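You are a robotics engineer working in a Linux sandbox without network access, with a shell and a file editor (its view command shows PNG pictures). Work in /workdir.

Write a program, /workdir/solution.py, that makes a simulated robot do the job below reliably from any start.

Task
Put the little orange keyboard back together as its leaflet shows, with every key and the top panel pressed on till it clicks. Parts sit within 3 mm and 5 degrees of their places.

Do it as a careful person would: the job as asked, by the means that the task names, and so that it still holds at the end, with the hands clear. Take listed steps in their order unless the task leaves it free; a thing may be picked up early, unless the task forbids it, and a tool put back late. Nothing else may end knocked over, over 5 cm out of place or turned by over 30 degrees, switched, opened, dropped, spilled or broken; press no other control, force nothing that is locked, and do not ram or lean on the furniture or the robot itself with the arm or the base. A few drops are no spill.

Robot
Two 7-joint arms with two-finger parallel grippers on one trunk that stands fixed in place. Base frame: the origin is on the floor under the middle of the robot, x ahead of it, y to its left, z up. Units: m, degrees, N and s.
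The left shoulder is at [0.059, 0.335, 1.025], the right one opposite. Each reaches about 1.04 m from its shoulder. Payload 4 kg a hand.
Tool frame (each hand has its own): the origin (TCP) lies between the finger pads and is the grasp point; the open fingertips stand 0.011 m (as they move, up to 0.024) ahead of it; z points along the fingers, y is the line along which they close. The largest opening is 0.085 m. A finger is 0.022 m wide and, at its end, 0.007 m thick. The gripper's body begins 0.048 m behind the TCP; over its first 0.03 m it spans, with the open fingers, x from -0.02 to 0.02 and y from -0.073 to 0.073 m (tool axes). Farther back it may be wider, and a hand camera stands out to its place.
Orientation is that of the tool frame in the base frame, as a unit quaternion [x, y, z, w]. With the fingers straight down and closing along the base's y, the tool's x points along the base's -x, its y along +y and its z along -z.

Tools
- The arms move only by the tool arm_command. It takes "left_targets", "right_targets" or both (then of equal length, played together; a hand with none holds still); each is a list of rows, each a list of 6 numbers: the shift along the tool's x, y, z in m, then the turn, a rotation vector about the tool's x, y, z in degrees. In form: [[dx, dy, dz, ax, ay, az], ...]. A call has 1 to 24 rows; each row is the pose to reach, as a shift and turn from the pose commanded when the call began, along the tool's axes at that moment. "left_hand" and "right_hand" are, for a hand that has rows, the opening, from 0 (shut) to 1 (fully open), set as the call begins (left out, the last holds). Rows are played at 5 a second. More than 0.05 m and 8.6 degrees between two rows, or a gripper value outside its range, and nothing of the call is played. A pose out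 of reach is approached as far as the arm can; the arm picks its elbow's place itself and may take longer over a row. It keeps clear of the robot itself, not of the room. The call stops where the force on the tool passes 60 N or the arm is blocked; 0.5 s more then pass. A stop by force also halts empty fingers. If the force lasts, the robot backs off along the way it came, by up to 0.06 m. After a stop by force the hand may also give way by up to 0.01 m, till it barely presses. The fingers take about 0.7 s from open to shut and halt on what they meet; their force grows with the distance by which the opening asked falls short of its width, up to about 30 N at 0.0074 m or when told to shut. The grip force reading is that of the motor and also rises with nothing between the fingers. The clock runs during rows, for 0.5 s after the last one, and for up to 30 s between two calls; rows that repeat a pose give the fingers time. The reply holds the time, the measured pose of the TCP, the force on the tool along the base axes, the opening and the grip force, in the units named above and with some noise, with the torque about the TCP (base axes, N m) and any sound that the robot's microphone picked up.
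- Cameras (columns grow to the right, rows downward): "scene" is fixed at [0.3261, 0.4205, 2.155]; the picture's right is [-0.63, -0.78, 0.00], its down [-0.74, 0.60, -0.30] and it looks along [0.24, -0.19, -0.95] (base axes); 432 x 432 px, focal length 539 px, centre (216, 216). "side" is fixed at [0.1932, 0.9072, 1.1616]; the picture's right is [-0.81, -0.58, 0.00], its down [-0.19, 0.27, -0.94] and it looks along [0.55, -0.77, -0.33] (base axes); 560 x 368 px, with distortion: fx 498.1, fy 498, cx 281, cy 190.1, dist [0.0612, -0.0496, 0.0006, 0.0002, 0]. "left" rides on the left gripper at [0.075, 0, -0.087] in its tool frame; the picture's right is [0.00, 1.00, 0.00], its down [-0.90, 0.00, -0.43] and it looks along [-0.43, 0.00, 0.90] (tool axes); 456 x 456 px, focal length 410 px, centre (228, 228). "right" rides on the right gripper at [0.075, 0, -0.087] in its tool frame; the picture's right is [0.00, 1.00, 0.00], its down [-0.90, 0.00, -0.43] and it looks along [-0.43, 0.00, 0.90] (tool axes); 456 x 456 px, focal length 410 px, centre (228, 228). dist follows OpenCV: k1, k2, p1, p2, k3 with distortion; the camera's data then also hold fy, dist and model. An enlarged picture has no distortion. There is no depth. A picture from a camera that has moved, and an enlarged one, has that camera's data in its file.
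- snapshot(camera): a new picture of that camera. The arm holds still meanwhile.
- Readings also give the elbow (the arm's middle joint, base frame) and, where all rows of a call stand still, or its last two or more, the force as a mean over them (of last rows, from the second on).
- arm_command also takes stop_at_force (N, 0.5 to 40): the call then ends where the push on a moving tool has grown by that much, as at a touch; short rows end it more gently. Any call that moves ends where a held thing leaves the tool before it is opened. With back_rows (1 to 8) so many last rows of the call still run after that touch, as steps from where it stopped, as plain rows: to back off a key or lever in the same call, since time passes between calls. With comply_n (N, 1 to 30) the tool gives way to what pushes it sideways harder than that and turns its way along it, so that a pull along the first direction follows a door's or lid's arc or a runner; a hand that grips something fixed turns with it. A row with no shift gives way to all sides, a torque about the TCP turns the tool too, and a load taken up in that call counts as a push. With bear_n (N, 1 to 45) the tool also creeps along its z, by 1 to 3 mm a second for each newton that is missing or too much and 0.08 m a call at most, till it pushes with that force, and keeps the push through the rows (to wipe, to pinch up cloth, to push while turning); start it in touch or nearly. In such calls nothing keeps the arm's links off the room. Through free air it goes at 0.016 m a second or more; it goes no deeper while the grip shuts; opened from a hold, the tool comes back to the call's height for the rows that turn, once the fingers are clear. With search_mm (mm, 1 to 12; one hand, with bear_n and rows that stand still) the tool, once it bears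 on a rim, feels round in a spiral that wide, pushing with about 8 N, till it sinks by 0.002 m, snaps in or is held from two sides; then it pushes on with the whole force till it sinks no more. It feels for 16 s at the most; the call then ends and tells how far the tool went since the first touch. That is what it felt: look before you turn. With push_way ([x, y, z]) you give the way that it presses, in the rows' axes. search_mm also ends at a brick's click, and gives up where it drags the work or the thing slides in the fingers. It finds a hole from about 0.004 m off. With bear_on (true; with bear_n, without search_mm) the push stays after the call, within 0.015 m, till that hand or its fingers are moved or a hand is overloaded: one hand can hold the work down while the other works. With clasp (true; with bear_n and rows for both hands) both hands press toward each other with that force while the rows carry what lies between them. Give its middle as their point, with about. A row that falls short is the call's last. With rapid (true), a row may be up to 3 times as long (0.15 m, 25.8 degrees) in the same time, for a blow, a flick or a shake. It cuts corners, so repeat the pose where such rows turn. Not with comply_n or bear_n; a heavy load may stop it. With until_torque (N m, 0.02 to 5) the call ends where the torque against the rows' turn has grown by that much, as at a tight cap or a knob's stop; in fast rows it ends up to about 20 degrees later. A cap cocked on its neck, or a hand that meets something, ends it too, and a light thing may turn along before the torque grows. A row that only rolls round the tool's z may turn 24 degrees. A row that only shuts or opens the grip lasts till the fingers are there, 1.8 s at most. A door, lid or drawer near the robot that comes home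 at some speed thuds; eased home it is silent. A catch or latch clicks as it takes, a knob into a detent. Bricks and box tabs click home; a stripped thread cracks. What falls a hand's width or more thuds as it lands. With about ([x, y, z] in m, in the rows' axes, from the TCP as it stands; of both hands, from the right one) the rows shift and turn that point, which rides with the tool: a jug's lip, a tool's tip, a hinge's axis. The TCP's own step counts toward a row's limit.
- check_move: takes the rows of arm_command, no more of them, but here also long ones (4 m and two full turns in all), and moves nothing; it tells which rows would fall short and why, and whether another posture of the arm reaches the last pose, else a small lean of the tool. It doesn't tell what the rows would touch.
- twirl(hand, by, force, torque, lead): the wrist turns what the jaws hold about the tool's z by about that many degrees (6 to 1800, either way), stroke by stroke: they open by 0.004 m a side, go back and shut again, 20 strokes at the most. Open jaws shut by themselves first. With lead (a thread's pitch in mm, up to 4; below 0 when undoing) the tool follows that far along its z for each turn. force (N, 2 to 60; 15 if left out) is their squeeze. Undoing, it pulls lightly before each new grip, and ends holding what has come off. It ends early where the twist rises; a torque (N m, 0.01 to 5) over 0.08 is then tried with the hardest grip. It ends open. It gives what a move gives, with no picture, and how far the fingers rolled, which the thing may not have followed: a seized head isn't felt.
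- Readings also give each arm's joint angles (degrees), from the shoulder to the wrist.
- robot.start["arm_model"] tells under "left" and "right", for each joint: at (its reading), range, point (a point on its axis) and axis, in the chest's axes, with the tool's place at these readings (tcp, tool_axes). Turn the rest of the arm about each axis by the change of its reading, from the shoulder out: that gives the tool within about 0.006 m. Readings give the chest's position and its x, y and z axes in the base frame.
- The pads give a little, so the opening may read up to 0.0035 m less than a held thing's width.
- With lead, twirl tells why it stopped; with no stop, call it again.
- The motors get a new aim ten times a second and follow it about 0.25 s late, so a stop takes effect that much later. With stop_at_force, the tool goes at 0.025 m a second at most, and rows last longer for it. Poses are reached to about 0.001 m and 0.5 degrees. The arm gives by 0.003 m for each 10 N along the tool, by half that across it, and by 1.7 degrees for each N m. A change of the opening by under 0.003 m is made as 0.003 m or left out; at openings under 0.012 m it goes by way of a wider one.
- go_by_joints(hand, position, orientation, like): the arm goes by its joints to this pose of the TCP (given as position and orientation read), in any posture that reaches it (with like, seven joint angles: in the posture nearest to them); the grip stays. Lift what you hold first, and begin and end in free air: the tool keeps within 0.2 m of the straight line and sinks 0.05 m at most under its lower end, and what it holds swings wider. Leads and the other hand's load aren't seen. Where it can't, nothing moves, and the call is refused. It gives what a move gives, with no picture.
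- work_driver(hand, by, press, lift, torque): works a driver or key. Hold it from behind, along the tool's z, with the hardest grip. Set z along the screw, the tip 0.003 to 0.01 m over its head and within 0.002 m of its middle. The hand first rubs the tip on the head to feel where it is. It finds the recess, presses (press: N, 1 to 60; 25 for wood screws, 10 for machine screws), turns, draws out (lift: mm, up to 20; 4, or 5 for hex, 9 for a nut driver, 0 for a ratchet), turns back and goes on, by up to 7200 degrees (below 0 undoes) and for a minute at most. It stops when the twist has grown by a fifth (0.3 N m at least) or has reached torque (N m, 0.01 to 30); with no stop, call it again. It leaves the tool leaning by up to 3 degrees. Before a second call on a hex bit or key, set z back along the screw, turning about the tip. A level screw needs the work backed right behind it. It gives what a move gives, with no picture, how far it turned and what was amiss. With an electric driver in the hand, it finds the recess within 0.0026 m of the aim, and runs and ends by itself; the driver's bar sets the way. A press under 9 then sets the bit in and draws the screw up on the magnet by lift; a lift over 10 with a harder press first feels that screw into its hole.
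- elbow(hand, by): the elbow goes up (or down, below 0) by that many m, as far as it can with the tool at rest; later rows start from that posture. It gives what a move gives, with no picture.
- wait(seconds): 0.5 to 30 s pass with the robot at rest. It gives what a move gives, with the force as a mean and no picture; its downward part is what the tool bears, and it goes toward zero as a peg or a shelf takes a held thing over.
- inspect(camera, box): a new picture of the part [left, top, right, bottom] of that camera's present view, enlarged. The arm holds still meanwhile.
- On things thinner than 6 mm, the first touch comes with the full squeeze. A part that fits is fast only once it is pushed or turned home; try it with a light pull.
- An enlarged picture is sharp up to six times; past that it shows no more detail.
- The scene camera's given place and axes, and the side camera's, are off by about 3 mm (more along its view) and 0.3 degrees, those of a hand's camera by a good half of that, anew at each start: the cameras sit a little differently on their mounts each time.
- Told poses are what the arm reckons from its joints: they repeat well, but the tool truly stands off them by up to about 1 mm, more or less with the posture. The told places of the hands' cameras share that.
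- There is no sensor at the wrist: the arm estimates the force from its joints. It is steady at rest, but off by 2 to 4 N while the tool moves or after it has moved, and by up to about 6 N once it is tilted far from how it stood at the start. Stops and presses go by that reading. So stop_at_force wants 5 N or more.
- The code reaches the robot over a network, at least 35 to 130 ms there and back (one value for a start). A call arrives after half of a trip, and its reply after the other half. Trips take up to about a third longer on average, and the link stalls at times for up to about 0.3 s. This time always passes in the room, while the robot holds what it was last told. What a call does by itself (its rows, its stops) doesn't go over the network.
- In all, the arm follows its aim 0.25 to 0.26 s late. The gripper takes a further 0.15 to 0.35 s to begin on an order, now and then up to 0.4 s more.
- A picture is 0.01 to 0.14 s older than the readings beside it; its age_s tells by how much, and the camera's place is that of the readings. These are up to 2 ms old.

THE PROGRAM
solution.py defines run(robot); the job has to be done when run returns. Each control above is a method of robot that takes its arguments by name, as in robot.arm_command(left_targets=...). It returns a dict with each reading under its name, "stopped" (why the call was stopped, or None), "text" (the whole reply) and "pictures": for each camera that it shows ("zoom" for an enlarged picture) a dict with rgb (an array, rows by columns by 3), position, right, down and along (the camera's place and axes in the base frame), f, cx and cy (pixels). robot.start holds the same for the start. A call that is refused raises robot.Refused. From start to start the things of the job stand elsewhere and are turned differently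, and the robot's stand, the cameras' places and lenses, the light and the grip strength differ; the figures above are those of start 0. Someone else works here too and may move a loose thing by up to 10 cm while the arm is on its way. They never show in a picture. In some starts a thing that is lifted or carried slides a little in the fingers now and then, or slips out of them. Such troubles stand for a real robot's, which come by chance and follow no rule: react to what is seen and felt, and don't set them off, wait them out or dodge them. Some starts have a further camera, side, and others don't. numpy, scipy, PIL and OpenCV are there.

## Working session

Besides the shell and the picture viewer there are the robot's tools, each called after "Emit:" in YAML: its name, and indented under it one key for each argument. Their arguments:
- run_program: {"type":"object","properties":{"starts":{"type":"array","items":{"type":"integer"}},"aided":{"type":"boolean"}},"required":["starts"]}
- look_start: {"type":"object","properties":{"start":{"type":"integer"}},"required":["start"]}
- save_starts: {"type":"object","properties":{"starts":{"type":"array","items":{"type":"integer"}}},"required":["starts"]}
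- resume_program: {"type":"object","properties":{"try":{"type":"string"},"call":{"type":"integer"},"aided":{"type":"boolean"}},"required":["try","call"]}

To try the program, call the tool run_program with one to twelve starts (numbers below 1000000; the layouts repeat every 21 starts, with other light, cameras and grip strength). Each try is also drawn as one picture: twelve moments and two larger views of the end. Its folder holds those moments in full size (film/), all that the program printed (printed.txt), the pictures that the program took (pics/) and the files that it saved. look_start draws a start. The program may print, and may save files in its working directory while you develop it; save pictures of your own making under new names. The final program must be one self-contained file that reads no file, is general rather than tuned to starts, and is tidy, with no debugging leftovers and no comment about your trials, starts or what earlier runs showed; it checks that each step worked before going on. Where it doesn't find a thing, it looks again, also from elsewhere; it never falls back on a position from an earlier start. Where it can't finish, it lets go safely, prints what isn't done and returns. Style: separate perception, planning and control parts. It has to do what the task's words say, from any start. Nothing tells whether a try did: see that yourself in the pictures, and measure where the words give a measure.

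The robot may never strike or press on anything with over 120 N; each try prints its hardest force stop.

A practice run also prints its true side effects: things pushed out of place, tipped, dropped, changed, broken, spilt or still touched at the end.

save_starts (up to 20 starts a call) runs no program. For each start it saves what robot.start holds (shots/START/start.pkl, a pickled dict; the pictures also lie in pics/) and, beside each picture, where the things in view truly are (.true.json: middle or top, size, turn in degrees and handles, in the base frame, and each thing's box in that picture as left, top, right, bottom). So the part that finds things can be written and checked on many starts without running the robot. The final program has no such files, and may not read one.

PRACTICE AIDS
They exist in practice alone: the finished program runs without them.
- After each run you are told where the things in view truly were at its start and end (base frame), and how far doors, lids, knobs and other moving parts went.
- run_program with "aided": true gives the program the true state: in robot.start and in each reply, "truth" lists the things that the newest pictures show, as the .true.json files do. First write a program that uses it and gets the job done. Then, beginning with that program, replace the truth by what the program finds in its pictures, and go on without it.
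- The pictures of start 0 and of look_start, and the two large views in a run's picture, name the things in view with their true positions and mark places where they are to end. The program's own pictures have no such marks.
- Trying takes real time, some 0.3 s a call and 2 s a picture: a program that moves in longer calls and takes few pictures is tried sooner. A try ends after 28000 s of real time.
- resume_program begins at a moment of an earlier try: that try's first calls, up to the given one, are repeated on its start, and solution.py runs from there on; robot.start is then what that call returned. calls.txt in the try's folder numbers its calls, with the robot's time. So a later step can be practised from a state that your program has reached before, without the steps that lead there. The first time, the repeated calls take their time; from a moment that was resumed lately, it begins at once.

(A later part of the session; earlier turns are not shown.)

View /workdir/w/a.png

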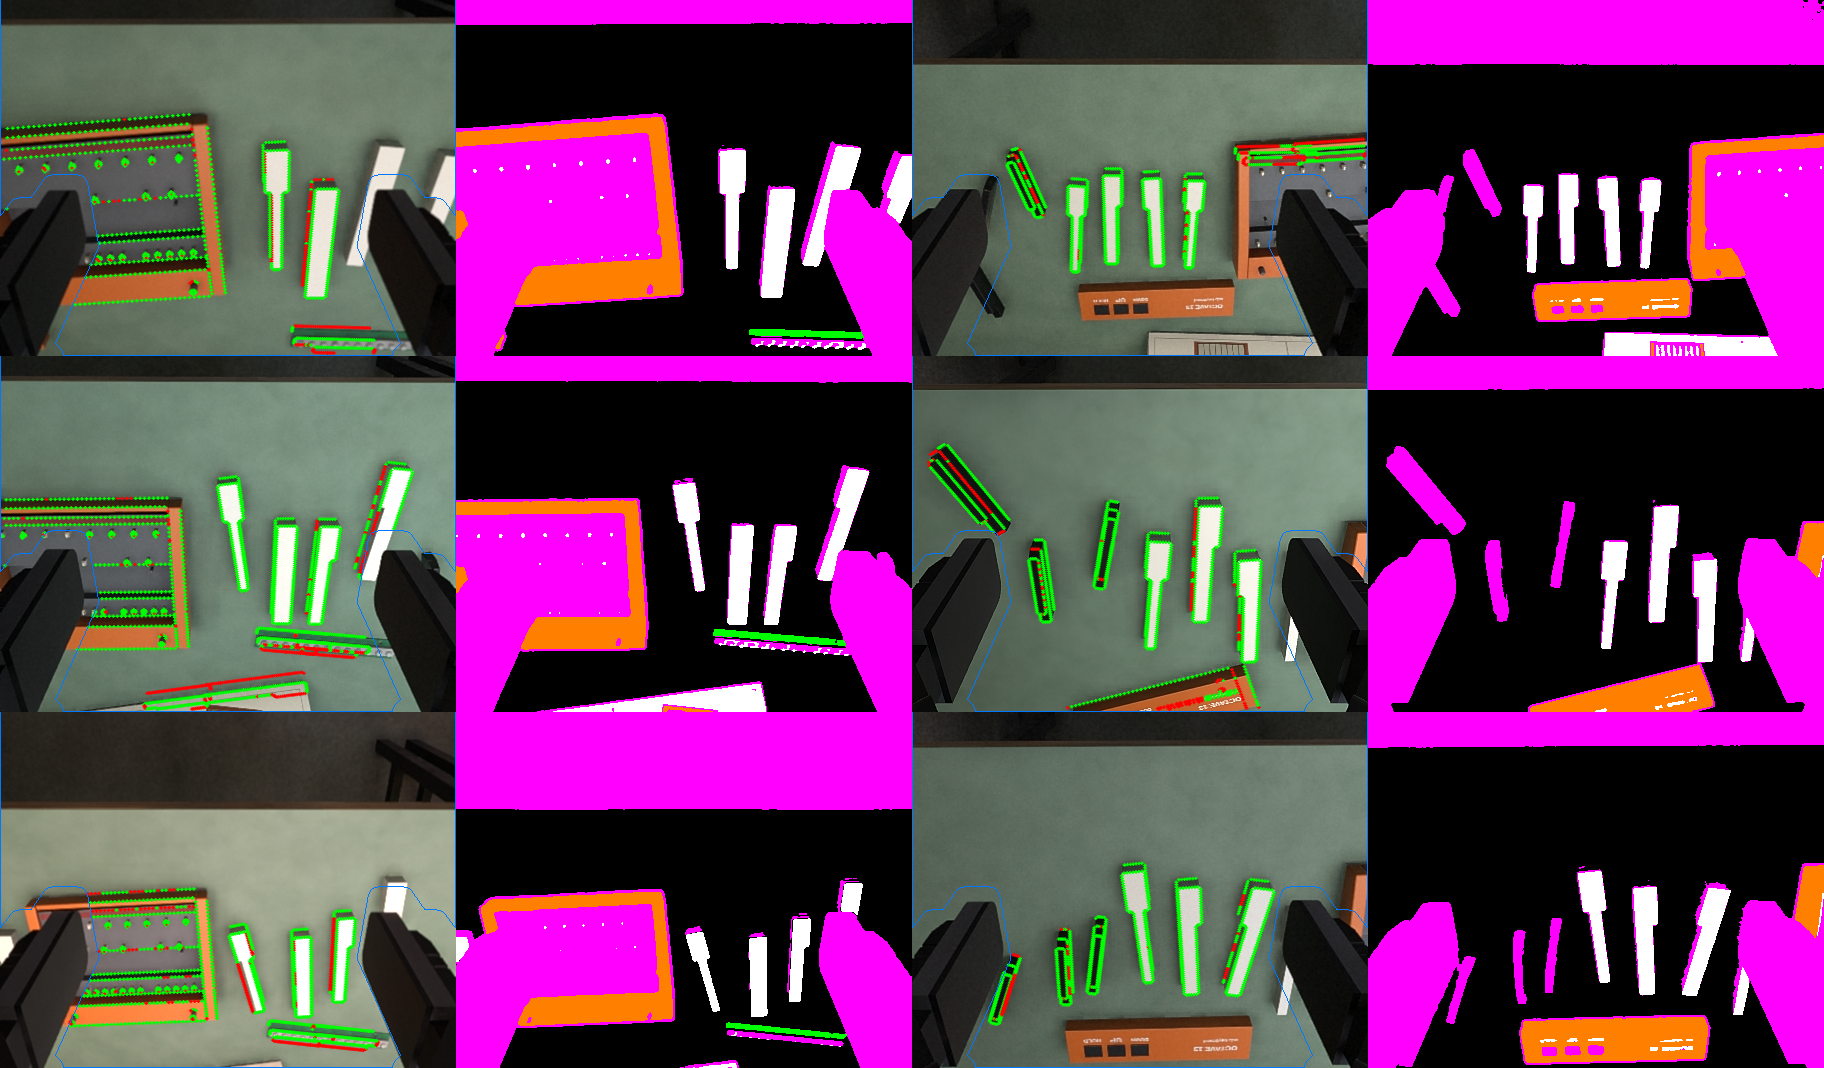

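```bash
cd /workdir; ls; wc -l src/* w/*.py; cat src/00_head.py src/10_shapes.py
```

```text
pics
runs
shots
solution.py
src
start0
w
   86 src/00_head.py
  180 src/10_shapes.py
  175 src/20_fit.py
  137 src/30_detect.py
  578 w/_all.py
   35 w/ba.py
   45 w/base.py
   19 w/dev.py
   19 w/m2.py
   58 w/man.py
   13 w/mont.py
   17 w/t1.py
   23 w/t2.py
   28 w/t3.py
   38 w/tri.py
 1451 total
"""Put the little keyboard together in the order of its leaflet.

The parts are found and measured with the hand cameras by fitting edge models to the pictures.
Each one is set on its pegs while the camera sees both part and case, and is then pressed home.

Parts of this file: geometry, the shapes of the things, perception, planning, control, the job.
Lengths are in metres and angles in degrees, except where a name or a comment says mm.
"""
import itertools

import cv2
import numpy as np
from scipy.spatial import ConvexHull
from scipy.spatial.transform import Rotation

MM = 0.001
WORK_MIDDLE = np.array([0.75, 0.08])     # about the middle of the table in front of the robot


# ======================================================================================
# Geometry
# ======================================================================================

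def turn(axis, degrees):
    """A turn about one axis, as a 4 x 4 pose."""
    pose = np.eye(4)
    pose[:3, :3] = Rotation.from_euler(axis, degrees, degrees=True).as_matrix()
    return pose


def shift(x=0.0, y=0.0, z=0.0):
    pose = np.eye(4)
    pose[:3, 3] = x, y, z
    return pose


def twist(step):
    """The pose for a shift and a rotation vector in radians."""
    pose = shift(*step[:3])
    pose[:3, :3] = Rotation.from_rotvec(step[3:]).as_matrix()
    return pose


def untwist(pose):
    return np.r_[pose[:3, 3], Rotation.from_matrix(pose[:3, :3]).as_rotvec()]


def inverse(pose):
    result = np.eye(4)
    result[:3, :3] = pose[:3, :3].T
    result[:3, 3] = -pose[:3, :3].T @ pose[:3, 3]
    return result


def apply(pose, points):
    return np.asarray(points, float) @ pose[:3, :3].T + pose[:3, 3]


def flat(x, y, z, yaw):
    return shift(x, y, z) @ turn("z", yaw)


def yaw_of(pose):
    return float(np.degrees(np.arctan2(pose[1, 0], pose[0, 0])))


def wrap(degrees):
    return (degrees + 180.0) % 360.0 - 180.0


def blend(start, end, share):
    """The pose a share of the way from start to end."""
    return start @ twist(untwist(inverse(start) @ end) * share)


def gap_between(first, second):
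    """The gap between two convex outlines in the plane; below zero if they overlap."""
    best = -np.inf
    for one, other in ((first, second), (second, first)):
        sides = np.roll(one, -1, axis=0) - one
        normals = np.stack([sides[:, 1], -sides[:, 0]], axis=1)
        normals /= np.linalg.norm(normals, axis=1, keepdims=True) + 1e-12
        near, far = one @ normals.T, other @ normals.T
        best = max(best, (far.min(0) - near.max(0)).max(), (near.min(0) - far.max(0)).max())
    return best


# ======================================================================================
# The shapes of the things, in mm. Own axes: x to the keyboard's back, y to its left, z up,
# with the origin under the middle.
# ======================================================================================

def rectangle(x0, x1, y0, y1, z):
    return [(x0, y0, z), (x1, y0, z), (x1, y1, z), (x0, y1, z)]


def block(x0, x1, y0, y1, z0, z1):
    return rectangle(x0, x1, y0, y1, z0) + rectangle(x0, x1, y0, y1, z1)


def circle(x, y, z, radius, corners=8):
    angles = np.arange(corners) * 2 * np.pi / corners
    reach = radius * (1 + 1 / np.cos(np.pi / corners)) / 2
    return [(x + reach * np.cos(a), y + reach * np.sin(a), z) for a in angles]


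def loop(points):
    return list(zip(points, points[1:] + points[:1]))


class Shape:
    """Convex solids, which hide what is behind them, and the edges that show in a picture.

    patches are the outlines of what shows from above in the thing's own colour.
    """

    def __init__(self, solids, edges, colour, patches, spacing=3.0):
        self.colour, self.patches = colour, [np.array(patch, float) * MM for patch in patches]
        self.solids = [np.array(solid, float) * MM for solid in solids]
        self.faces = [np.unique(ConvexHull(solid).equations.round(7), axis=0) for solid in self.solids]
        corners = np.vstack(self.solids)
        self.low, self.high = corners.min(0), corners.max(0)
        points, tangents, numbers = [], [], []
        for number, (start, end) in enumerate(np.array(edges, float).reshape(-1, 2, 3)):
            length = np.linalg.norm(end - start)
            count = max(1, int(round(length / spacing)), min(4, int(length / 2.5)))
            margin = min(1.2 / length, 0.25)
            for share in margin + (np.arange(count) + 0.5) / count * (1 - 2 * margin):
                points.append((start + share * (end - start)) * MM)
                tangents.append((end - start) / length)
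                numbers.append(number)
        self.points, self.tangents, self.numbers = np.array(points), np.array(tangents), np.array(numbers)

    def corners(self, pose):
        return apply(pose, block(self.low[0], self.high[0], self.low[1], self.high[1], self.low[2], self.high[2]))

    def outline(self, pose):
        """The ground that the thing covers."""
        return cv2.convexHull(self.corners(pose)[:, :2].astype(np.float32))[:, 0].astype(float)


KEY_PITCH = 23.6
WHITE_Y = [(3.5 - n) * KEY_PITCH for n in range(8)]
BLACK_Y = [(3.0 - n) * KEY_PITCH for n in (0, 1, 3, 4, 5)]
BED_Z = 20.0        # the keys sit on this level of the case
PEG_Z = 29.5        # the tops of their pegs
DECK_Z = 37.0       # the top panel sits on this level


def white_key(left_notch, right_notch):
    half, narrow, shoulder = 11.1, 5.2, -25.0
    left, right = (narrow if left_notch else half), (-narrow if right_notch else -half)
    plan = [(-70, -half)] + [(shoulder, -half), (shoulder, right)] * right_notch + [(70, right), (70, left)]
    plan += [(shoulder, left), (shoulder, half)] * left_notch + [(-70, half)]
    top = [(x, y, 16) for x, y in plan]
    solids = [block(-70, shoulder, -half, half, 0, 16), block(-70, 70, right, left, 0, 16)]
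    return Shape(solids, loop(top) + loop([(x, y, 0) for x, y in plan]), "white", [top])


def black_key():
    top = rectangle(-42.5, 26.5, -4.5, 4.5, 26)
    waist = rectangle(-46.5, 26.5, -5.5, 5.5, 16)
    body = block(-46.5, 46.5, -5.5, 5.5, 0, 16)
    return Shape([body, top + waist], loop(top) + loop(body[4:]) + loop(body[:4]), "black", [body[4:]], spacing=2.5)


def contact_board():
    """Its x runs along it; it is the same from both ends."""
    domes = [circle(x, 0, 6, 4.5) + circle(x, 0, 11, 2.8) for x in np.arange(-6, 7) * 13.9]
    plate, strip = block(-92, 92, -16, 16, 0, 1.6), block(-90.3, 90.3, -6.4, 6.4, 0, 6)
    edges = loop(plate[4:]) + loop(strip[4:])
    for side in (-1, 1):
        edges += loop(circle(70 * side, 11.3 * side, 1.6, 2.6))
    for dome in domes:
        edges += loop(dome[8:])
    margins = [rectangle(-92, 92, 7 * side, 16 * side, 1.6) for side in (-1, 1)]
    return Shape([plate, strip] + domes, edges, "green", margins, spacing=4.0)


def top_panel():
    buttons = [block(-1, 17, y - 9, y + 9, 16, 19) for y in (-34, -60, -86)]
    body = block(-28, 28, -110, 110, 0, 16)
    edges = loop(body[4:]) + loop(body[:4])
    for button in buttons:
        edges += loop(button[4:])
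    return Shape([body] + buttons, edges, "orange", [body[4:]], spacing=4.0)


def keyboard_case():
    inner, outer, kink = 96.5, 110.0, 35.0
    solids = [block(-92.5, 92.5, -outer, outer, 0, 9), block(56.5, 92.5, -inner, inner, 0, DECK_Z),
              block(29.5, 56.5, -inner, inner, 0, BED_Z), block(-82.5, -19, -inner, inner, 0, BED_Z),
              block(-92.5, -87.5, -inner, inner, 0, BED_Z)]
    across = [(92.5, DECK_Z), (56.5, DECK_Z), (56.5, BED_Z), (29.5, BED_Z), (29.5, 9), (-19, BED_Z),
              (-72, BED_Z), (-80.5, BED_Z), (-92.5, BED_Z), (-92.5, 0)]
    edges = [((x, -inner, z), (x, inner, z)) for x, z in across]
    profile = [(-92.5, 23), (kink, DECK_Z), (92.5, DECK_Z)]
    for side in (-1, 1):
        walls = (side * inner, side * outer)
        solids.append([(x, y, z) for x, z in profile + [(92.5, 0), (-92.5, 0)] for y in walls])
        for y in walls:
            line = [(x, y, z) for x, z in profile]
            edges += zip(line, line[1:])
        edges += [((x0, walls[0], BED_Z), (x1, walls[0], BED_Z)) for x0, x1 in ((-82.5, -19), (29.5, 56.5))]
        post = circle(74.5, side * 80, DECK_Z, 4) + circle(74.5, side * 80, 47, 2.65)
        solids.append(post)
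        edges += loop(post[:8]) + loop(post[8:])
    pegs = [(-63.5, y) for y in WHITE_Y] + [(-26.5, y) for y in BLACK_Y] + [(43.5, y) for y in WHITE_Y + BLACK_Y]
    for x, y in pegs:
        tip = rectangle(x - 2, x + 2, y - 0.8, y + 0.8, PEG_Z)
        solids.append(block(x - 3, x + 3, y - 2, y + 2, BED_Z, 26.5) + tip)
        edges += loop(tip) + loop(rectangle(x - 3, x + 3, y - 2, y + 2, 26.5))
    frame = [rectangle(56.5, 92.5, -outer, outer, 32), rectangle(-92.5, -87, -outer, outer, 32)]
    frame += [rectangle(-92.5, 92.5, side * inner, side * outer, 32) for side in (-1, 1)]
    return Shape(solids, edges, "orange", frame, spacing=5.0)


SHAPES = {
    "case": keyboard_case(),
    "board": contact_board(),
    "black key": black_key(),
    "C key": white_key(False, True),
    "D key": white_key(True, True),
    "E key": white_key(True, False),
    "end key": white_key(False, False),
    "panel": top_panel(),
}
WHITE_KEYS = ("C key", "D key", "E key", "end key")


def white_places(*numbers):
    return [flat(-15.5 * MM, WHITE_Y[n] * MM, BED_Z * MM, 0) for n in numbers]


# The steps of the leaflet: a kind of part, and its places in the case.
LEAFLET = [
    ("board", [flat(5.2 * MM, 0, 9 * MM, 90)]),
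    ("black key", [flat(8 * MM, y * MM, BED_Z * MM, 0) for y in BLACK_Y]),
    ("C key", white_places(0, 3)),
    ("D key", white_places(1, 4, 5)),
    ("E key", white_places(2, 6)),
    ("end key", white_places(7)),
    ("panel", [flat(64.5 * MM, 0, DECK_Z * MM, 0)]),
]

PAD_HALF = 0.011        # half a finger's width
PAD_THICK = 0.007
WIDEST = 0.085
WRIST_BACK = 0.3095     # from the TCP back to the wrist
CAMERA_MOUNT = shift(0.075, 0, -0.087) @ turn("y", -25.42) @ turn("z", 90)


def fingertip(opening):
    """How far the fingertips stand ahead of the TCP; they swing on links."""
    return np.sqrt(0.057 ** 2 - ((opening - 0.011) / 2) ** 2) - 0.0328


def finger_solids(opening):
    """The fingers and their links in the tool frame, as the corners of convex solids."""
    tip, inner = fingertip(opening), opening / 2
    one = [block(-PAD_HALF, PAD_HALF, inner, inner + PAD_THICK, tip - 0.038, tip),
           block(-0.008, 0.008, inner + 0.006, inner + 0.014, tip - 0.045, tip - 0.0065),
           rectangle(-0.014, 0.014, inner + 0.002, inner + 0.042, tip - 0.042)
           + rectangle(-0.02, 0.02, 0.008, 0.07, -0.06)]
    return [np.array(solid) * (1, side, 1) for solid in one for side in (-1, 1)]
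```

```bash
cd /workdir; cat src/20_fit.py src/30_detect.py
```

```text
# ======================================================================================
# Perception
# ======================================================================================

class View:
    """A picture of a hand camera, with the camera's pose and the pixels that the fingers hide."""

    def __init__(self, picture, opening):
        self.rgb = picture["rgb"].astype(np.float32)
        self.f = float(picture["f"])
        self.centre = np.array([picture["cx"], picture["cy"]]) - 0.5
        if picture.get("dist") is not None:
            lens = np.array([[self.f, 0, self.centre[0]], [0, picture["fy"], self.centre[1]], [0, 0, 1]])
            square = lens.copy()
            square[1, 1] = self.f
            self.rgb = cv2.undistort(self.rgb, lens, np.array(picture["dist"], float), None, square)
        axes = np.stack([picture["right"], picture["down"], picture["along"]], axis=1)
        self.pose = shift(*picture["position"])
        self.pose[:3, :3] = Rotation.from_matrix(axes).as_matrix()
        self.tool = self.pose @ inverse(CAMERA_MOUNT)
        self.smooth = cv2.GaussianBlur(self.rgb, (0, 0), 0.6)
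        hidden = np.zeros(self.rgb.shape[:2], np.uint8)
        for solid in finger_solids(opening):
            pixels = self.project(apply(self.tool, solid))
            cv2.fillConvexPoly(hidden, cv2.convexHull(pixels.round().astype(np.int32)), 1)
        margin = 2 * int(self.f * 0.022) + 1
        self.free = 1 - cv2.dilate(hidden, cv2.getStructuringElement(cv2.MORPH_ELLIPSE, (margin, margin)))

    def project(self, points):
        local = apply(inverse(self.pose), points)
        return self.centre + self.f * local[..., :2] / np.maximum(local[..., 2:], 1e-3)

    def on_level(self, pixels, z):
        """Where the rays through these pixels meet a level plane."""
        slopes = (np.asarray(pixels, float) - self.centre) / self.f
        rays = np.concatenate([slopes, np.ones_like(slopes[..., :1])], axis=-1) @ self.pose[:3, :3].T
        return self.pose[:3, 3] + rays * (z - self.pose[2, 3]) / np.minimum(rays[..., 2:], -1e-3)

    def shows(self, pixels, border=3):
        height, width = self.free.shape
        x, y = np.moveaxis(np.round(pixels).astype(int), -1, 0)
        inside = (x >= border) & (y >= border) & (x < width - border) & (y < height - border)
        return inside & (self.free[y.clip(0, height - 1), x.clip(0, width - 1)] > 0)


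def sample(image, pixels):
    pixels = pixels.astype(np.float32)
    return cv2.remap(image, pixels[..., 0], pixels[..., 1], cv2.INTER_LINEAR, borderMode=cv2.BORDER_REPLICATE)


def hidden_by(points, eye, bodies):
    """Which of the points lie behind one of the bodies, given as (shape, pose), seen from the eye."""
    hidden = np.zeros(len(points), bool)
    for shape, pose in bodies:
        ends, start = apply(inverse(pose), points), apply(inverse(pose), eye)
        for faces in shape.faces:
            at_eye = faces[:, :3] @ start + faces[:, 3] + 0.1 * MM
            at_end = ends @ faces[:, :3].T + faces[:, 3] + 0.1 * MM
            share = at_eye / np.where(at_eye == at_end, 1e-12, at_eye - at_end)
            enters = np.where((at_eye > 0) & (at_end <= 0), share, 0).max(1)
            leaves = np.where((at_eye <= 0) & (at_end > 0), share, 1).min(1)
            hidden |= (enters < leaves) & ~((at_eye > 0) & (at_end > 0)).any(1)
    return hidden


class EdgeModel:
    """Points on the edges of some bodies that move as one, as far as a view shows them."""

    STEP = 0.5      # pixels between the samples across an edge

    def __init__(self, view, members, pose, others=()):
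        self.view = view
        points = np.vstack([apply(place, shape.points) for shape, place in members])
        tangents = np.vstack([shape.tangents @ place[:3, :3].T for shape, place in members])
        numbers = np.concatenate([shape.numbers + 1000 * n for n, (shape, _) in enumerate(members)])
        keep = view.shows(view.project(apply(pose, points)))
        bodies = [(shape, pose @ place) for shape, place in members] + list(others)
        keep[keep] = ~hidden_by(apply(pose, points[keep]), view.pose[:3, 3], bodies)
        self.points, self.tangents, self.numbers = points[keep], tangents[keep], numbers[keep]
        self.share_shown = keep.mean()

    def lay(self, pose):
        """The points' pixels, the edges' directions there, and how a twist moves them crosswise."""
        view = self.view
        pixels = view.project(apply(pose, self.points))
        along = view.project(apply(pose, self.points + 1e-4 * self.tangents)) - pixels
        along /= np.linalg.norm(along, axis=1, keepdims=True) + 1e-12
        across = np.stack([-along[:, 1], along[:, 0]], axis=1)
        to_camera = inverse(view.pose) @ pose
        local = apply(to_camera, self.points)
        slope = np.column_stack([across, -(across * local[:, :2]).sum(1) / local[:, 2]]) * view.f / local[:, 2:]
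        slope = slope @ to_camera[:3, :3]
        return pixels, along, across, np.hstack([slope, np.cross(self.points, slope)])

    def contrast(self, pixels, along, across, reach):
        """The colour change per pixel, relative to the brightness, on a line across each point."""
        offsets = np.arange(-reach - self.STEP, reach + 1.5 * self.STEP, self.STEP)
        line = pixels[:, None] + offsets[None, :, None] * across[:, None]
        colours = sum(sample(self.view.smooth, line + side * along[:, None]) for side in (-1.5, 0, 1.5)) / 3
        change = np.linalg.norm(colours[:, 2:] - colours[:, :-2], axis=2) / (2 * self.STEP)
        return change / (colours[:, 1:-1].mean(2) + 60), offsets[1:-1]

    def search(self, pose, spans):
        """The best pose on a grid of twists; spans gives the half range of each of the six."""
        pixels, along, across, slopes = self.lay(pose)
        effect = np.sqrt((slopes ** 2).max(0)) * spans
        counts = np.ceil(effect / 1.5)
        while np.prod(2 * counts + 1) > 30000:
            counts = np.ceil(counts * 0.85 - 0.01)
        grid = np.array(list(itertools.product(*(np.linspace(-s, s, 2 * int(c) + 1) for s, c in zip(spans, counts)))))
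        reach = int(min(effect.sum(), 80)) + 2
        contrast, _ = self.contrast(pixels, along, across, reach)
        strength = cv2.GaussianBlur((contrast / (contrast + 0.08)).astype(np.float32), (9, 1), 1.5)
        weights = np.bincount(self.numbers)[self.numbers] ** -0.3
        scores = np.zeros(len(grid))
        for row, slope, weight in zip(strength, slopes, weights):
            scores += weight * row[((grid @ slope + reach) / self.STEP).round().astype(int).clip(0, len(row) - 1)]
        return pose @ twist(grid[scores.argmax()])

    def measure(self, pose, reach):
        """How far from each point the picture's edge lies, how clear it is, and the slopes of that."""
        pixels, along, across, slopes = self.lay(pose)
        contrast, offsets = self.contrast(pixels, along, across, reach + 1)
        middle = contrast[:, 1:-1]
        peaks = (middle >= contrast[:, :-2]) & (middle > contrast[:, 2:])
        best = (peaks * np.sqrt(middle) * np.exp(-0.5 * (offsets[1:-1] / reach) ** 2)).argmax(1)
        rows = np.arange(len(best))
        before, top, after = (contrast[rows, best + n] for n in range(3))
        fine = 0.5 * (after - before) / np.maximum(2 * top - before - after, 1e-6)
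        clear = peaks[rows, best] * np.clip((top - 0.02) / 0.06, 0, 1)
        return offsets[best + 1] + self.STEP * fine.clip(-1, 1), clear, slopes


class Fit:
    """A pose fitted to a picture, and the share of the visible edge points that bear it out."""

    def __init__(self, pose, support=0.0, count=0, share_shown=0.0):
        self.pose, self.support, self.count, self.share_shown = pose, support, count, share_shown


def per_axis(x, y, z, roll, pitch, yaw):
    """Six tolerances, given in mm and degrees, as a twist."""
    return np.r_[np.array([x, y, z]) * MM, np.radians([roll, pitch, yaw])]


def fit_pose(view, members, guess, spread, spans=None, others=(), pivot=(0, 0, 0)):
    """Fit the edges of members, (shape, place) pairs, to a view.

    spread tells how far the pose is likely to be from the guess and spans how far to search,
    both in the thing's own axes about the pivot; others are bodies that may hide it.
    """
    members = [(shape, shift(*-np.array(pivot)) @ place) for shape, place in members]
    pose = guess = guess @ shift(*pivot)
    model = EdgeModel(view, members, pose, others)
    if spans is not None and len(model.points) >= 12:
        pose = model.search(pose, spans)
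        model = EdgeModel(view, members, pose, others)
    if len(model.points) < 12:
        return Fit(guess @ shift(*-np.array(pivot)))
    stiffness = np.diag(1 / spread ** 2)
    for reach in (3.0, 2.5, 2.0, 1.5, 1.5, 1.2, 1.2):
        offsets, clear, slopes = model.measure(pose, reach)
        weights = clear / (1 + (offsets / (0.4 * reach)) ** 2) / 1.2 ** 2
        normal = slopes.T @ (slopes * weights[:, None]) + stiffness
        pull = slopes.T @ (weights * offsets) - stiffness @ untwist(inverse(guess) @ pose)
        pose = pose @ twist(np.linalg.solve(normal, pull))
    offsets, clear, _ = model.measure(pose, 1.5)
    support = np.mean(np.minimum(2 * clear, 1) * (np.abs(offsets) < 1.2))
    return Fit(pose @ shift(*-np.array(pivot)), support, len(offsets), model.share_shown)


def alone(kind):
    return [(SHAPES[kind], np.eye(4))]


def colour_masks(view, table_z):
    """The pixels of each colour of thing, and of the bare table, judged against the table's own colour."""
    rows, columns = np.indices(view.free.shape)
    ground = view.on_level(np.stack([columns, rows], axis=-1), table_z)
    rgb = cv2.GaussianBlur(view.rgb, (0, 0), 0.9) + 4
    greenish = (view.free > 0) & (rgb[..., 1] > np.maximum(rgb[..., 0], rgb[..., 2]) * 0.97)
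    near = np.linalg.norm(ground[..., :2] - WORK_MIDDLE, axis=-1) < 0.6
    mat = np.median(rgb[greenish & near] if (greenish & near).sum() > 500 else rgb.reshape(-1, 3), axis=0)
    level = np.log(rgb / mat)
    red, blue, light = level[..., 0] - level[..., 1], level[..., 2] - level[..., 1], level.mean(2)
    bare = ((red < 0.07) & (blue > -0.15) & (np.abs(light + 0.2) < 0.65) & (view.free > 0)).astype(np.float32)
    around = cv2.GaussianBlur(light * bare, (0, 0), 18) / (cv2.GaussianBlur(bare, (0, 0), 18) + 0.02)
    light -= around
    orange = (red > 0.45) & (blue < -0.1)
    white = (light > 0.33) & ~orange
    green = (red + blue < -0.36) & (blue < -0.08) & (light > -0.9)
    black = ((light < -0.6) | (red > 0.09)) & ~orange & ~green & (light < 0.55)
    return {"orange": orange, "white": white, "green": green, "black": black,
            "bare": ~(orange | white | green | black)}


class Plan:
    """A view laid out flat on a level, as a map whose rows run along x and columns along y."""

    CELL = 2 * MM
    SIZE = 340

    def __init__(self, view, z):
        self.origin = view.on_level(view.centre, z)[:2] - self.CELL * (self.SIZE - 1) / 2
        cells = np.moveaxis(np.indices((self.SIZE, self.SIZE)), 0, -1)
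        self.pixels = view.project(np.dstack([self.origin + cells * self.CELL, np.full(cells.shape[:2], z)]))
        self.seen = view.shows(self.pixels)

    def lay_out(self, mask):
        return sample(mask.astype(np.float32), self.pixels) * self.seen

    def fill(self, outline):
        mask = np.zeros((self.SIZE, self.SIZE), np.uint8)
        corners = (np.asarray(outline)[:, :2] - self.origin)[:, ::-1] / self.CELL
        return cv2.fillPoly(mask, [(corners * 16).round().astype(np.int32)], 1, shift=4) > 0


def stencil(shape, yaw):
    """Weights that add up to 1 on the shape's colour patches and take off for that colour around them."""
    radius = int(max(np.linalg.norm(patch[:, :2], axis=1).max() for patch in shape.patches) / Plan.CELL) + 5
    fine = np.zeros((4 * (2 * radius + 1),) * 2, np.uint8)
    for patch in shape.patches:
        corners = apply(turn("z", yaw), patch)[:, 1::-1] / Plan.CELL * 4 + len(fine) / 2 - 0.5
        cv2.fillPoly(fine, [corners.round().astype(np.int32)], 1)
    rim = cv2.dilate(fine, cv2.getStructuringElement(cv2.MORPH_ELLIPSE, (29, 29))) - fine
    weights = fine / fine.sum() - 0.7 * rim / rim.sum()
    return 16 * cv2.resize(weights.astype(np.float32), None, fx=0.25, fy=0.25, interpolation=cv2.INTER_AREA)


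def proposals(plan, mask, shape, table_z, most):
    """Poses on the table at which the mask looks like the shape from above, the best first."""
    laid = plan.lay_out(mask)
    if laid.sum() < 50:
        return
    yaws = np.arange(-180, 180, 4)
    scores = np.array([cv2.filter2D(laid, -1, stencil(shape, yaw), borderType=cv2.BORDER_CONSTANT) for yaw in yaws])
    best, best_yaw = scores.max(0), yaws[scores.argmax(0)]
    for _ in range(most):
        cell = np.unravel_index(best.argmax(), best.shape)
        if best[cell] < 0.38:
            return
        pose = flat(*(plan.origin + np.array(cell) * plan.CELL), table_z, best_yaw[cell])
        best[plan.fill(apply(pose, rectangle(-0.04, 0.04, -0.011, 0.011, 0)))] = 0
        yield pose


class Thing:
    """A thing of a known kind, where it was last seen, and how well."""

    def __init__(self, kind, fit):
        self.kind, self.shape = kind, SHAPES[kind]
        self.pose, self.quality = fit.pose, fit.support * fit.share_shown

    def outline(self):
        return self.shape.outline(self.pose)

    def covers(self, point, margin=0.0):
        local = apply(inverse(self.pose), point)
        return bool(np.all((local[:2] > self.shape.low[:2] - margin) & (local[:2] < self.shape.high[:2] + margin)))


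ON_TABLE = per_axis(10, 10, 1.5, 0.25, 0.25, 5)
ENOUGH_SUPPORT = 0.55


def identify(view, kinds, guess, spans):
    """Which of these kinds, lying either way round near the guess, fits the view best."""
    fits = [(kind, fit_pose(view, alone(kind), guess @ turn("z", about), ON_TABLE, spans))
            for kind in kinds for about in (0, 180)[:1 if kind in ("board", "end key") else 2]]
    return max(fits, key=lambda item: item[1].support)


def detect(view, table_z, wanted, known=()):
    """The things of the wanted kinds that lie on the table in this view, outside the known things."""
    masks = colour_masks(view, table_z)
    found = []
    groups = ((("case",), 2), (("panel",), 3), (WHITE_KEYS, 12), (("board",), 2), (("black key",), 14))
    for kinds, most in groups:
        if not set(kinds) & set(wanted):
            continue
        shape = SHAPES[kinds[0]]
        mask = masks[shape.colour] & (view.free > 0)
        for thing in list(known) + found:
            mask &= ~silhouette(view, thing.shape, thing.pose)
        plan = Plan(view, table_z + shape.patches[0][0, 2])
        for guess in proposals(plan, mask, shape, table_z, most):
            kind, fit = identify(view, kinds, guess, per_axis(14, 8, 0, 0, 0, 4))
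            middle = fit.pose[:3, 3]
            taken = any(thing.covers(middle, 3 * MM) for thing in list(known) + found)
            if fit.support > ENOUGH_SUPPORT and not taken and colour_share(view, mask, SHAPES[kind], fit.pose) > 0.55:
                found.append(Thing(kind, fit))
    return found


def silhouette(view, shape, pose):
    mask = np.zeros(view.free.shape, np.uint8)
    cv2.fillConvexPoly(mask, cv2.convexHull(view.project(shape.corners(pose)).round().astype(np.int32)), 1)
    return cv2.dilate(mask, np.ones((5, 5), np.uint8)) > 0


def colour_share(view, mask, shape, pose):
    """How much of the shape's colour patches the mask covers; what is out of view counts as half."""
    patches = np.zeros(view.free.shape, np.uint8)
    area = 0.0
    for patch in shape.patches:
        pixels = view.project(apply(pose, patch))
        cv2.fillPoly(patches, [pixels.round().astype(np.int32)], 1)
        area += cv2.contourArea(pixels.astype(np.float32))
    shown = (patches & view.free).sum()
    return (patches & mask).sum() / max(shown + 0.5 * max(area - shown, 0), 1)
```

```bash
cd /workdir; cat w/dev.py w/base.py w/t2.py w/t3.py w/mont.py; ls runs runs/*/ | head -120
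```

```text
import sys,pickle,glob,json,time,os
_src=''.join(open(f).read() for f in sorted(glob.glob('/workdir/src/[0-8]*.py')))
exec(compile(_src,'/workdir/w/_all.py','exec')); open('/workdir/w/_all.py','w').write(_src)
np.set_printoptions(precision=2,suppress=True,linewidth=170)
sys.path.insert(0,'/workdir/w')
from mont import mont
def lp(f): return pickle.load(open(f,'rb'))
def mmdeg(T):
    t=untwist(T); return np.r_[t[:3]*1000,np.degrees(t[3:])]
def draw(view,items,s=2,others=()):
    im=cv2.resize(view.rgb[...,::-1].astype(np.uint8),None,fx=s,fy=s,interpolation=cv2.INTER_CUBIC)
    for members,pose in items:
        m=EdgeModel(view,members,pose,others)
        if len(m.points)<2: continue
        off,clear,_=m.measure(pose,1.5)
        for p,o,c in zip(m.lay(pose)[0],off,clear):
            cv2.circle(im,tuple(np.round(((p+.5)*s-.5)*8).astype(int)),9,(0,255,0) if c>.3 and abs(o)<1.2 else (0,0,255),-1,cv2.LINE_AA,3)
    cs,_=cv2.findContours(cv2.resize(view.free,None,fx=s,fy=s,interpolation=0),cv2.RETR_LIST,cv2.CHAIN_APPROX_NONE); cv2.drawContours(im,cs,-1,(255,120,0),1)
    return im
import numpy as np, cv2, pickle, time
from scipy.spatial.transform import Rotation as Rot
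DOWN=np.array([[-1.,0,0],[0,1,0],[0,0,-1]])
def rz(a): return Rot.from_euler('z',a,degrees=True).as_matrix()
def ry(a): return Rot.from_euler('y',a,degrees=True).as_matrix()
def rx(a): return Rot.from_euler('x',a,degrees=True).as_matrix()
class Bot:
    def __init__(s,robot):
        s.r=robot; s.last=robot.start
        s.cmd={h:s.pose(h) for h in('left','right')}
        s.n=0
    def pose(s,h):
        return np.array(s.last[h+'_position']),Rot.from_quat(s.last[h+'_orientation']).as_matrix()
    def move(s,h,p,R=None,grip=None,step=0.04,ang=7,**kw):
        p0,R0=s.cmd[h]; p=np.array(p,float); R=R0 if R is None else R
        d=R0.T@(p-p0); w=Rot.from_matrix(R0.T@R).as_rotvec(degrees=True)
        n=int(max(1,np.ceil(np.linalg.norm(d)/step),np.ceil(np.linalg.norm(w)/ang)))
        if n>24:
            s.move(h,(p+p0)/2,R0@Rot.from_rotvec(w/2,degrees=True).as_matrix(),grip,step,ang,**kw)
            return s.move(h,p,R,grip,step,ang,**kw)
        rows=[list(map(float,np.r_[d,w]*(i+1)/n)) for i in range(n)]
        a={h+'_targets':rows}
        if grip is not None: a[h+'_hand']=grip
        s.last=s.r.arm_command(**a,**kw)
        s.cmd[h]=(p,R)
        if s.last['stopped']: s.cmd[h]=s.pose(h)
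        return s.last
    def save(s,name,pic):
        cv2.imwrite(name+'.png',pic['rgb'][...,::-1]); pickle.dump(pic,open(name+'.pkl','wb'))
    def snap(s,c,name):
        r=s.r.snapshot(camera=c); pic=r['pictures'][c]; s.save(name,pic); return pic
    def zoom(s,c,box,name):
        r=s.r.inspect(camera=c,box=list(box)); pic=r['pictures']['zoom']; s.save(name,pic); return pic
def project(pic,P):
    d=np.asarray(P,float)-pic['position']; z=d@pic['along']
    return np.stack([pic['cx']+pic['f']*(d@pic['right'])/z,pic['cy']+pic['f']*(d@pic['down'])/z],-1)
def aim(P,R,dist):
    """TCP position that puts P on the camera axis at dist"""
    return np.array(P)-R@(np.array([0.075,0,-0.087])+dist*np.array([-0.429,0,0.903]))
np.set_printoptions(precision=4,suppress=True,linewidth=160)
F=rz(180)@DOWN
def reach(w): return 0.0242-0.057+np.sqrt(0.057**2-((w-0.011)/2)**2)
def tool(low,head,tilt,w,lean=0):
    R=rz(head)@rx(lean)@ry(-tilt)@F
    return np.array(low)-R@[-0.011,0,reach(w)],R
from dev import *
def peredge(shape,obs,reach=3,maxn=1000):
    # obs: list of (view,pose)
    acc={}
    for v,pose in obs:
        m=EdgeModel(v,[(shape,np.eye(4))],pose)
        if len(m.points)<3: continue
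        off,clear,sl=m.measure(pose,reach)
        for n in np.unique(m.numbers):
            k=(m.numbers==n)&(clear>.3)
            if k.sum()>=2: acc.setdefault(n,[]).append((np.median(off[k]),sl[k,:3].mean(0),k.sum()))
    for n,a in sorted(acc.items()):
        if n>maxn: continue
        A=np.array([x[1] for x in a])/1000; b=np.array([x[0] for x in a]); w=np.sqrt([x[2] for x in a])
        d=np.linalg.solve((A*w[:,None]).T@(A*w[:,None])+np.eye(3)*1,(A*w[:,None]).T@(b*w))
        P=shape.points[shape.numbers==n]
        print(n,P.mean(0)*1000,'t',shape.tangents[shape.numbers==n][0].round(1),'d',d,'n',len(a),'rms %.2f'%np.std(A@d-b))
if __name__=='__main__':
    import man
    obs=[(View(p,0.085),flat(0.674,0.09,0.74,5)@shift(-0.0001,0,0)) for n,p in man.pics.items()]
    peredge(SHAPES['case'],obs,3,16)
    st=lp('/workdir/runs/006_start0/K_under_st.pkl'); p=lp('/workdir/runs/006_start0/K_under.pkl')
    T=shift(*st['right_position']); T[:3,:3]=Rotation.from_quat(st['right_orientation']).as_matrix(); print(mmdeg(inverse(T)@View(p,0.085).tool))
from dev import *
NM={'keyboard case':'case','contact board':'board','black key':'black key','white key':'white','top panel':'panel'}
ims=[];tot=0;miss=0;fp=0;E=[]
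for s in map(int,sys.argv[1:]):
    d=lp(f'/workdir/shots/{s}/start.pkl')
    for h in ('left','right'):
        v=View(d['pictures'][h],0.085); t=time.time()
        T=json.load(open(f'/workdir/shots/{s}/pics/000_{h}.true.json'))['things']
        F=detect(v,0.74,SHAPES); used=set(); msg=[]
        for x in T:
            k=NM[x['name']]; P=flat(*x['centre'][:2],0.74,x['yaw']+(180 if k=='board' else 90))
            sh=SHAPES['end key' if k=='white' else k]; vis=v.shows(v.project(apply(P,sh.points))).mean()
            m=[f for f in F if np.linalg.norm(f.pose[:2,3]-P[:2,3])<0.008 and (f.kind==k or k=='white' and f.kind in WHITE_KEYS)]
            if m:
                used.add(id(m[0])); e=mmdeg(inverse(P)@m[0].pose); dy=wrap(yaw_of(m[0].pose)-yaw_of(P))
                if abs(dy)>3 and not (m[0].kind in('board','end key') and abs(dy)>177): msg.append(('YAW',k,round(dy),round(vis,2)))
                E.append(m[0].pose[:2,3]-P[:2,3])
            elif vis>0.8: msg.append(('MISS',k,round(vis,2))); miss+=1
            tot+=vis>0.8
        for f in F:
            if id(f) not in used: msg.append(('FP',f.kind,f.pose[:2,3].round(2).tolist(),round(f.quality,2))); fp+=1
        if msg: print(s,h,str(msg).replace('np.float64','').replace('np.float32',''),'%.1fs'%(time.time()-t))
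        if msg:
            im=draw(v,[(alone(f.kind),f.pose) for f in F],1); M=colour_masks(v,0.74); c=np.zeros_like(im)
            for k,col in dict(black=(255,0,255),orange=(0,128,255),white=(255,255,255),green=(0,255,0)).items(): c[M[k]]=col
            ims+=[im[100:],c[100:]]
print(tot,miss,fp,np.std(E,0)*1000)
if ims: mont(ims[:12],4,'a.png')
import sys,cv2,numpy as np
def mont(files,cols,out,scale=1.0,label=True):
    ims=[cv2.imread(f) if isinstance(f,str) else f for f in files]
    ims=[cv2.resize(i,None,fx=scale,fy=scale,interpolation=cv2.INTER_AREA if scale<1 else cv2.INTER_CUBIC) for i in ims]
    h=max(i.shape[0] for i in ims);w=max(i.shape[1] for i in ims)
    rows=(len(ims)+cols-1)//cols
    M=np.zeros((rows*h,cols*w,3),np.uint8)
    for k,i in enumerate(ims):
        r,c=divmod(k,cols);M[r*h:r*h+i.shape[0],c*w:c*w+i.shape[1]]=i
        if label and isinstance(files[k],str): cv2.putText(M,files[k][-28:],(c*w+3,r*h+12),0,0.4,(0,255,255),1)
    cv2.imwrite(out,M)
if __name__=='__main__':
    mont(sys.argv[4:],int(sys.argv[2]),sys.argv[1],float(sys.argv[3]))
runs:
002_start0
003_start0
004_start0
005_start0
006_start0
007_start0
008_start0
009_start16

runs/002_start0/:
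calls.txt
film
film.png
l1.pkl
l1.png
l1_0.pkl
l1_0.png
l1_1.pkl
l1_1.png
l1_2.pkl
l1_2.png
l1_3.pkl
l1_3.png
l2.pkl
l2.png
l2z.pkl
l2z.png
pics
printed.txt
solution.py
z_scene.pkl
z_scene.png

runs/003_start0/:
calls.txt
film
film.png
l1.pkl
l1.png
l1_0.pkl
l1_0.png
l1_1.pkl
l1_1.png
l1_2.pkl
l1_2.png
l1_3.pkl
l1_3.png
l2.pkl
l2.png
l2_0.pkl
l2_0.png
l2_1.pkl
l2_1.png
l2_2.pkl
l2_2.png
l2_3.pkl
l2_3.png
pics
printed.txt
solution.py

runs/004_start0/:
b0.pkl
b0.png
b0_z0.pkl
b0_z0.png
b0_z1.pkl
b0_z1.png
b0_z2.pkl
b0_z2.png
b0_z3.pkl
b0_z3.png
b1.pkl
b1.png
b1_z0.pkl
b1_z0.png
b1_z1.pkl
b1_z1.png
b1_z2.pkl
b1_z2.png
b1_z3.pkl
b1_z3.png
c0.pkl
c0.png
c0_z0.pkl
c0_z0.png
c0_z1.pkl
c0_z1.png
c0_z2.pkl
c0_z2.png
c0_z3.pkl
c0_z3.png
c1.pkl
c1.png
c1_z0.pkl
c1_z0.png
c1_z1.pkl
c1_z1.png
c1_z2.pkl
c1_z2.png
c1_z3.pkl
c1_z3.png
c2.pkl
c2.png
c2_z0.pkl
c2_z0.png
c2_z1.pkl
c2_z1.png
c2_z2.pkl
c2_z2.png
c2_z3.pkl
c2_z3.png
c3.pkl
c3.png
c3_z0.pkl
c3_z0.png
c3_z1.pkl
c3_z1.png
c3_z2.pkl
```

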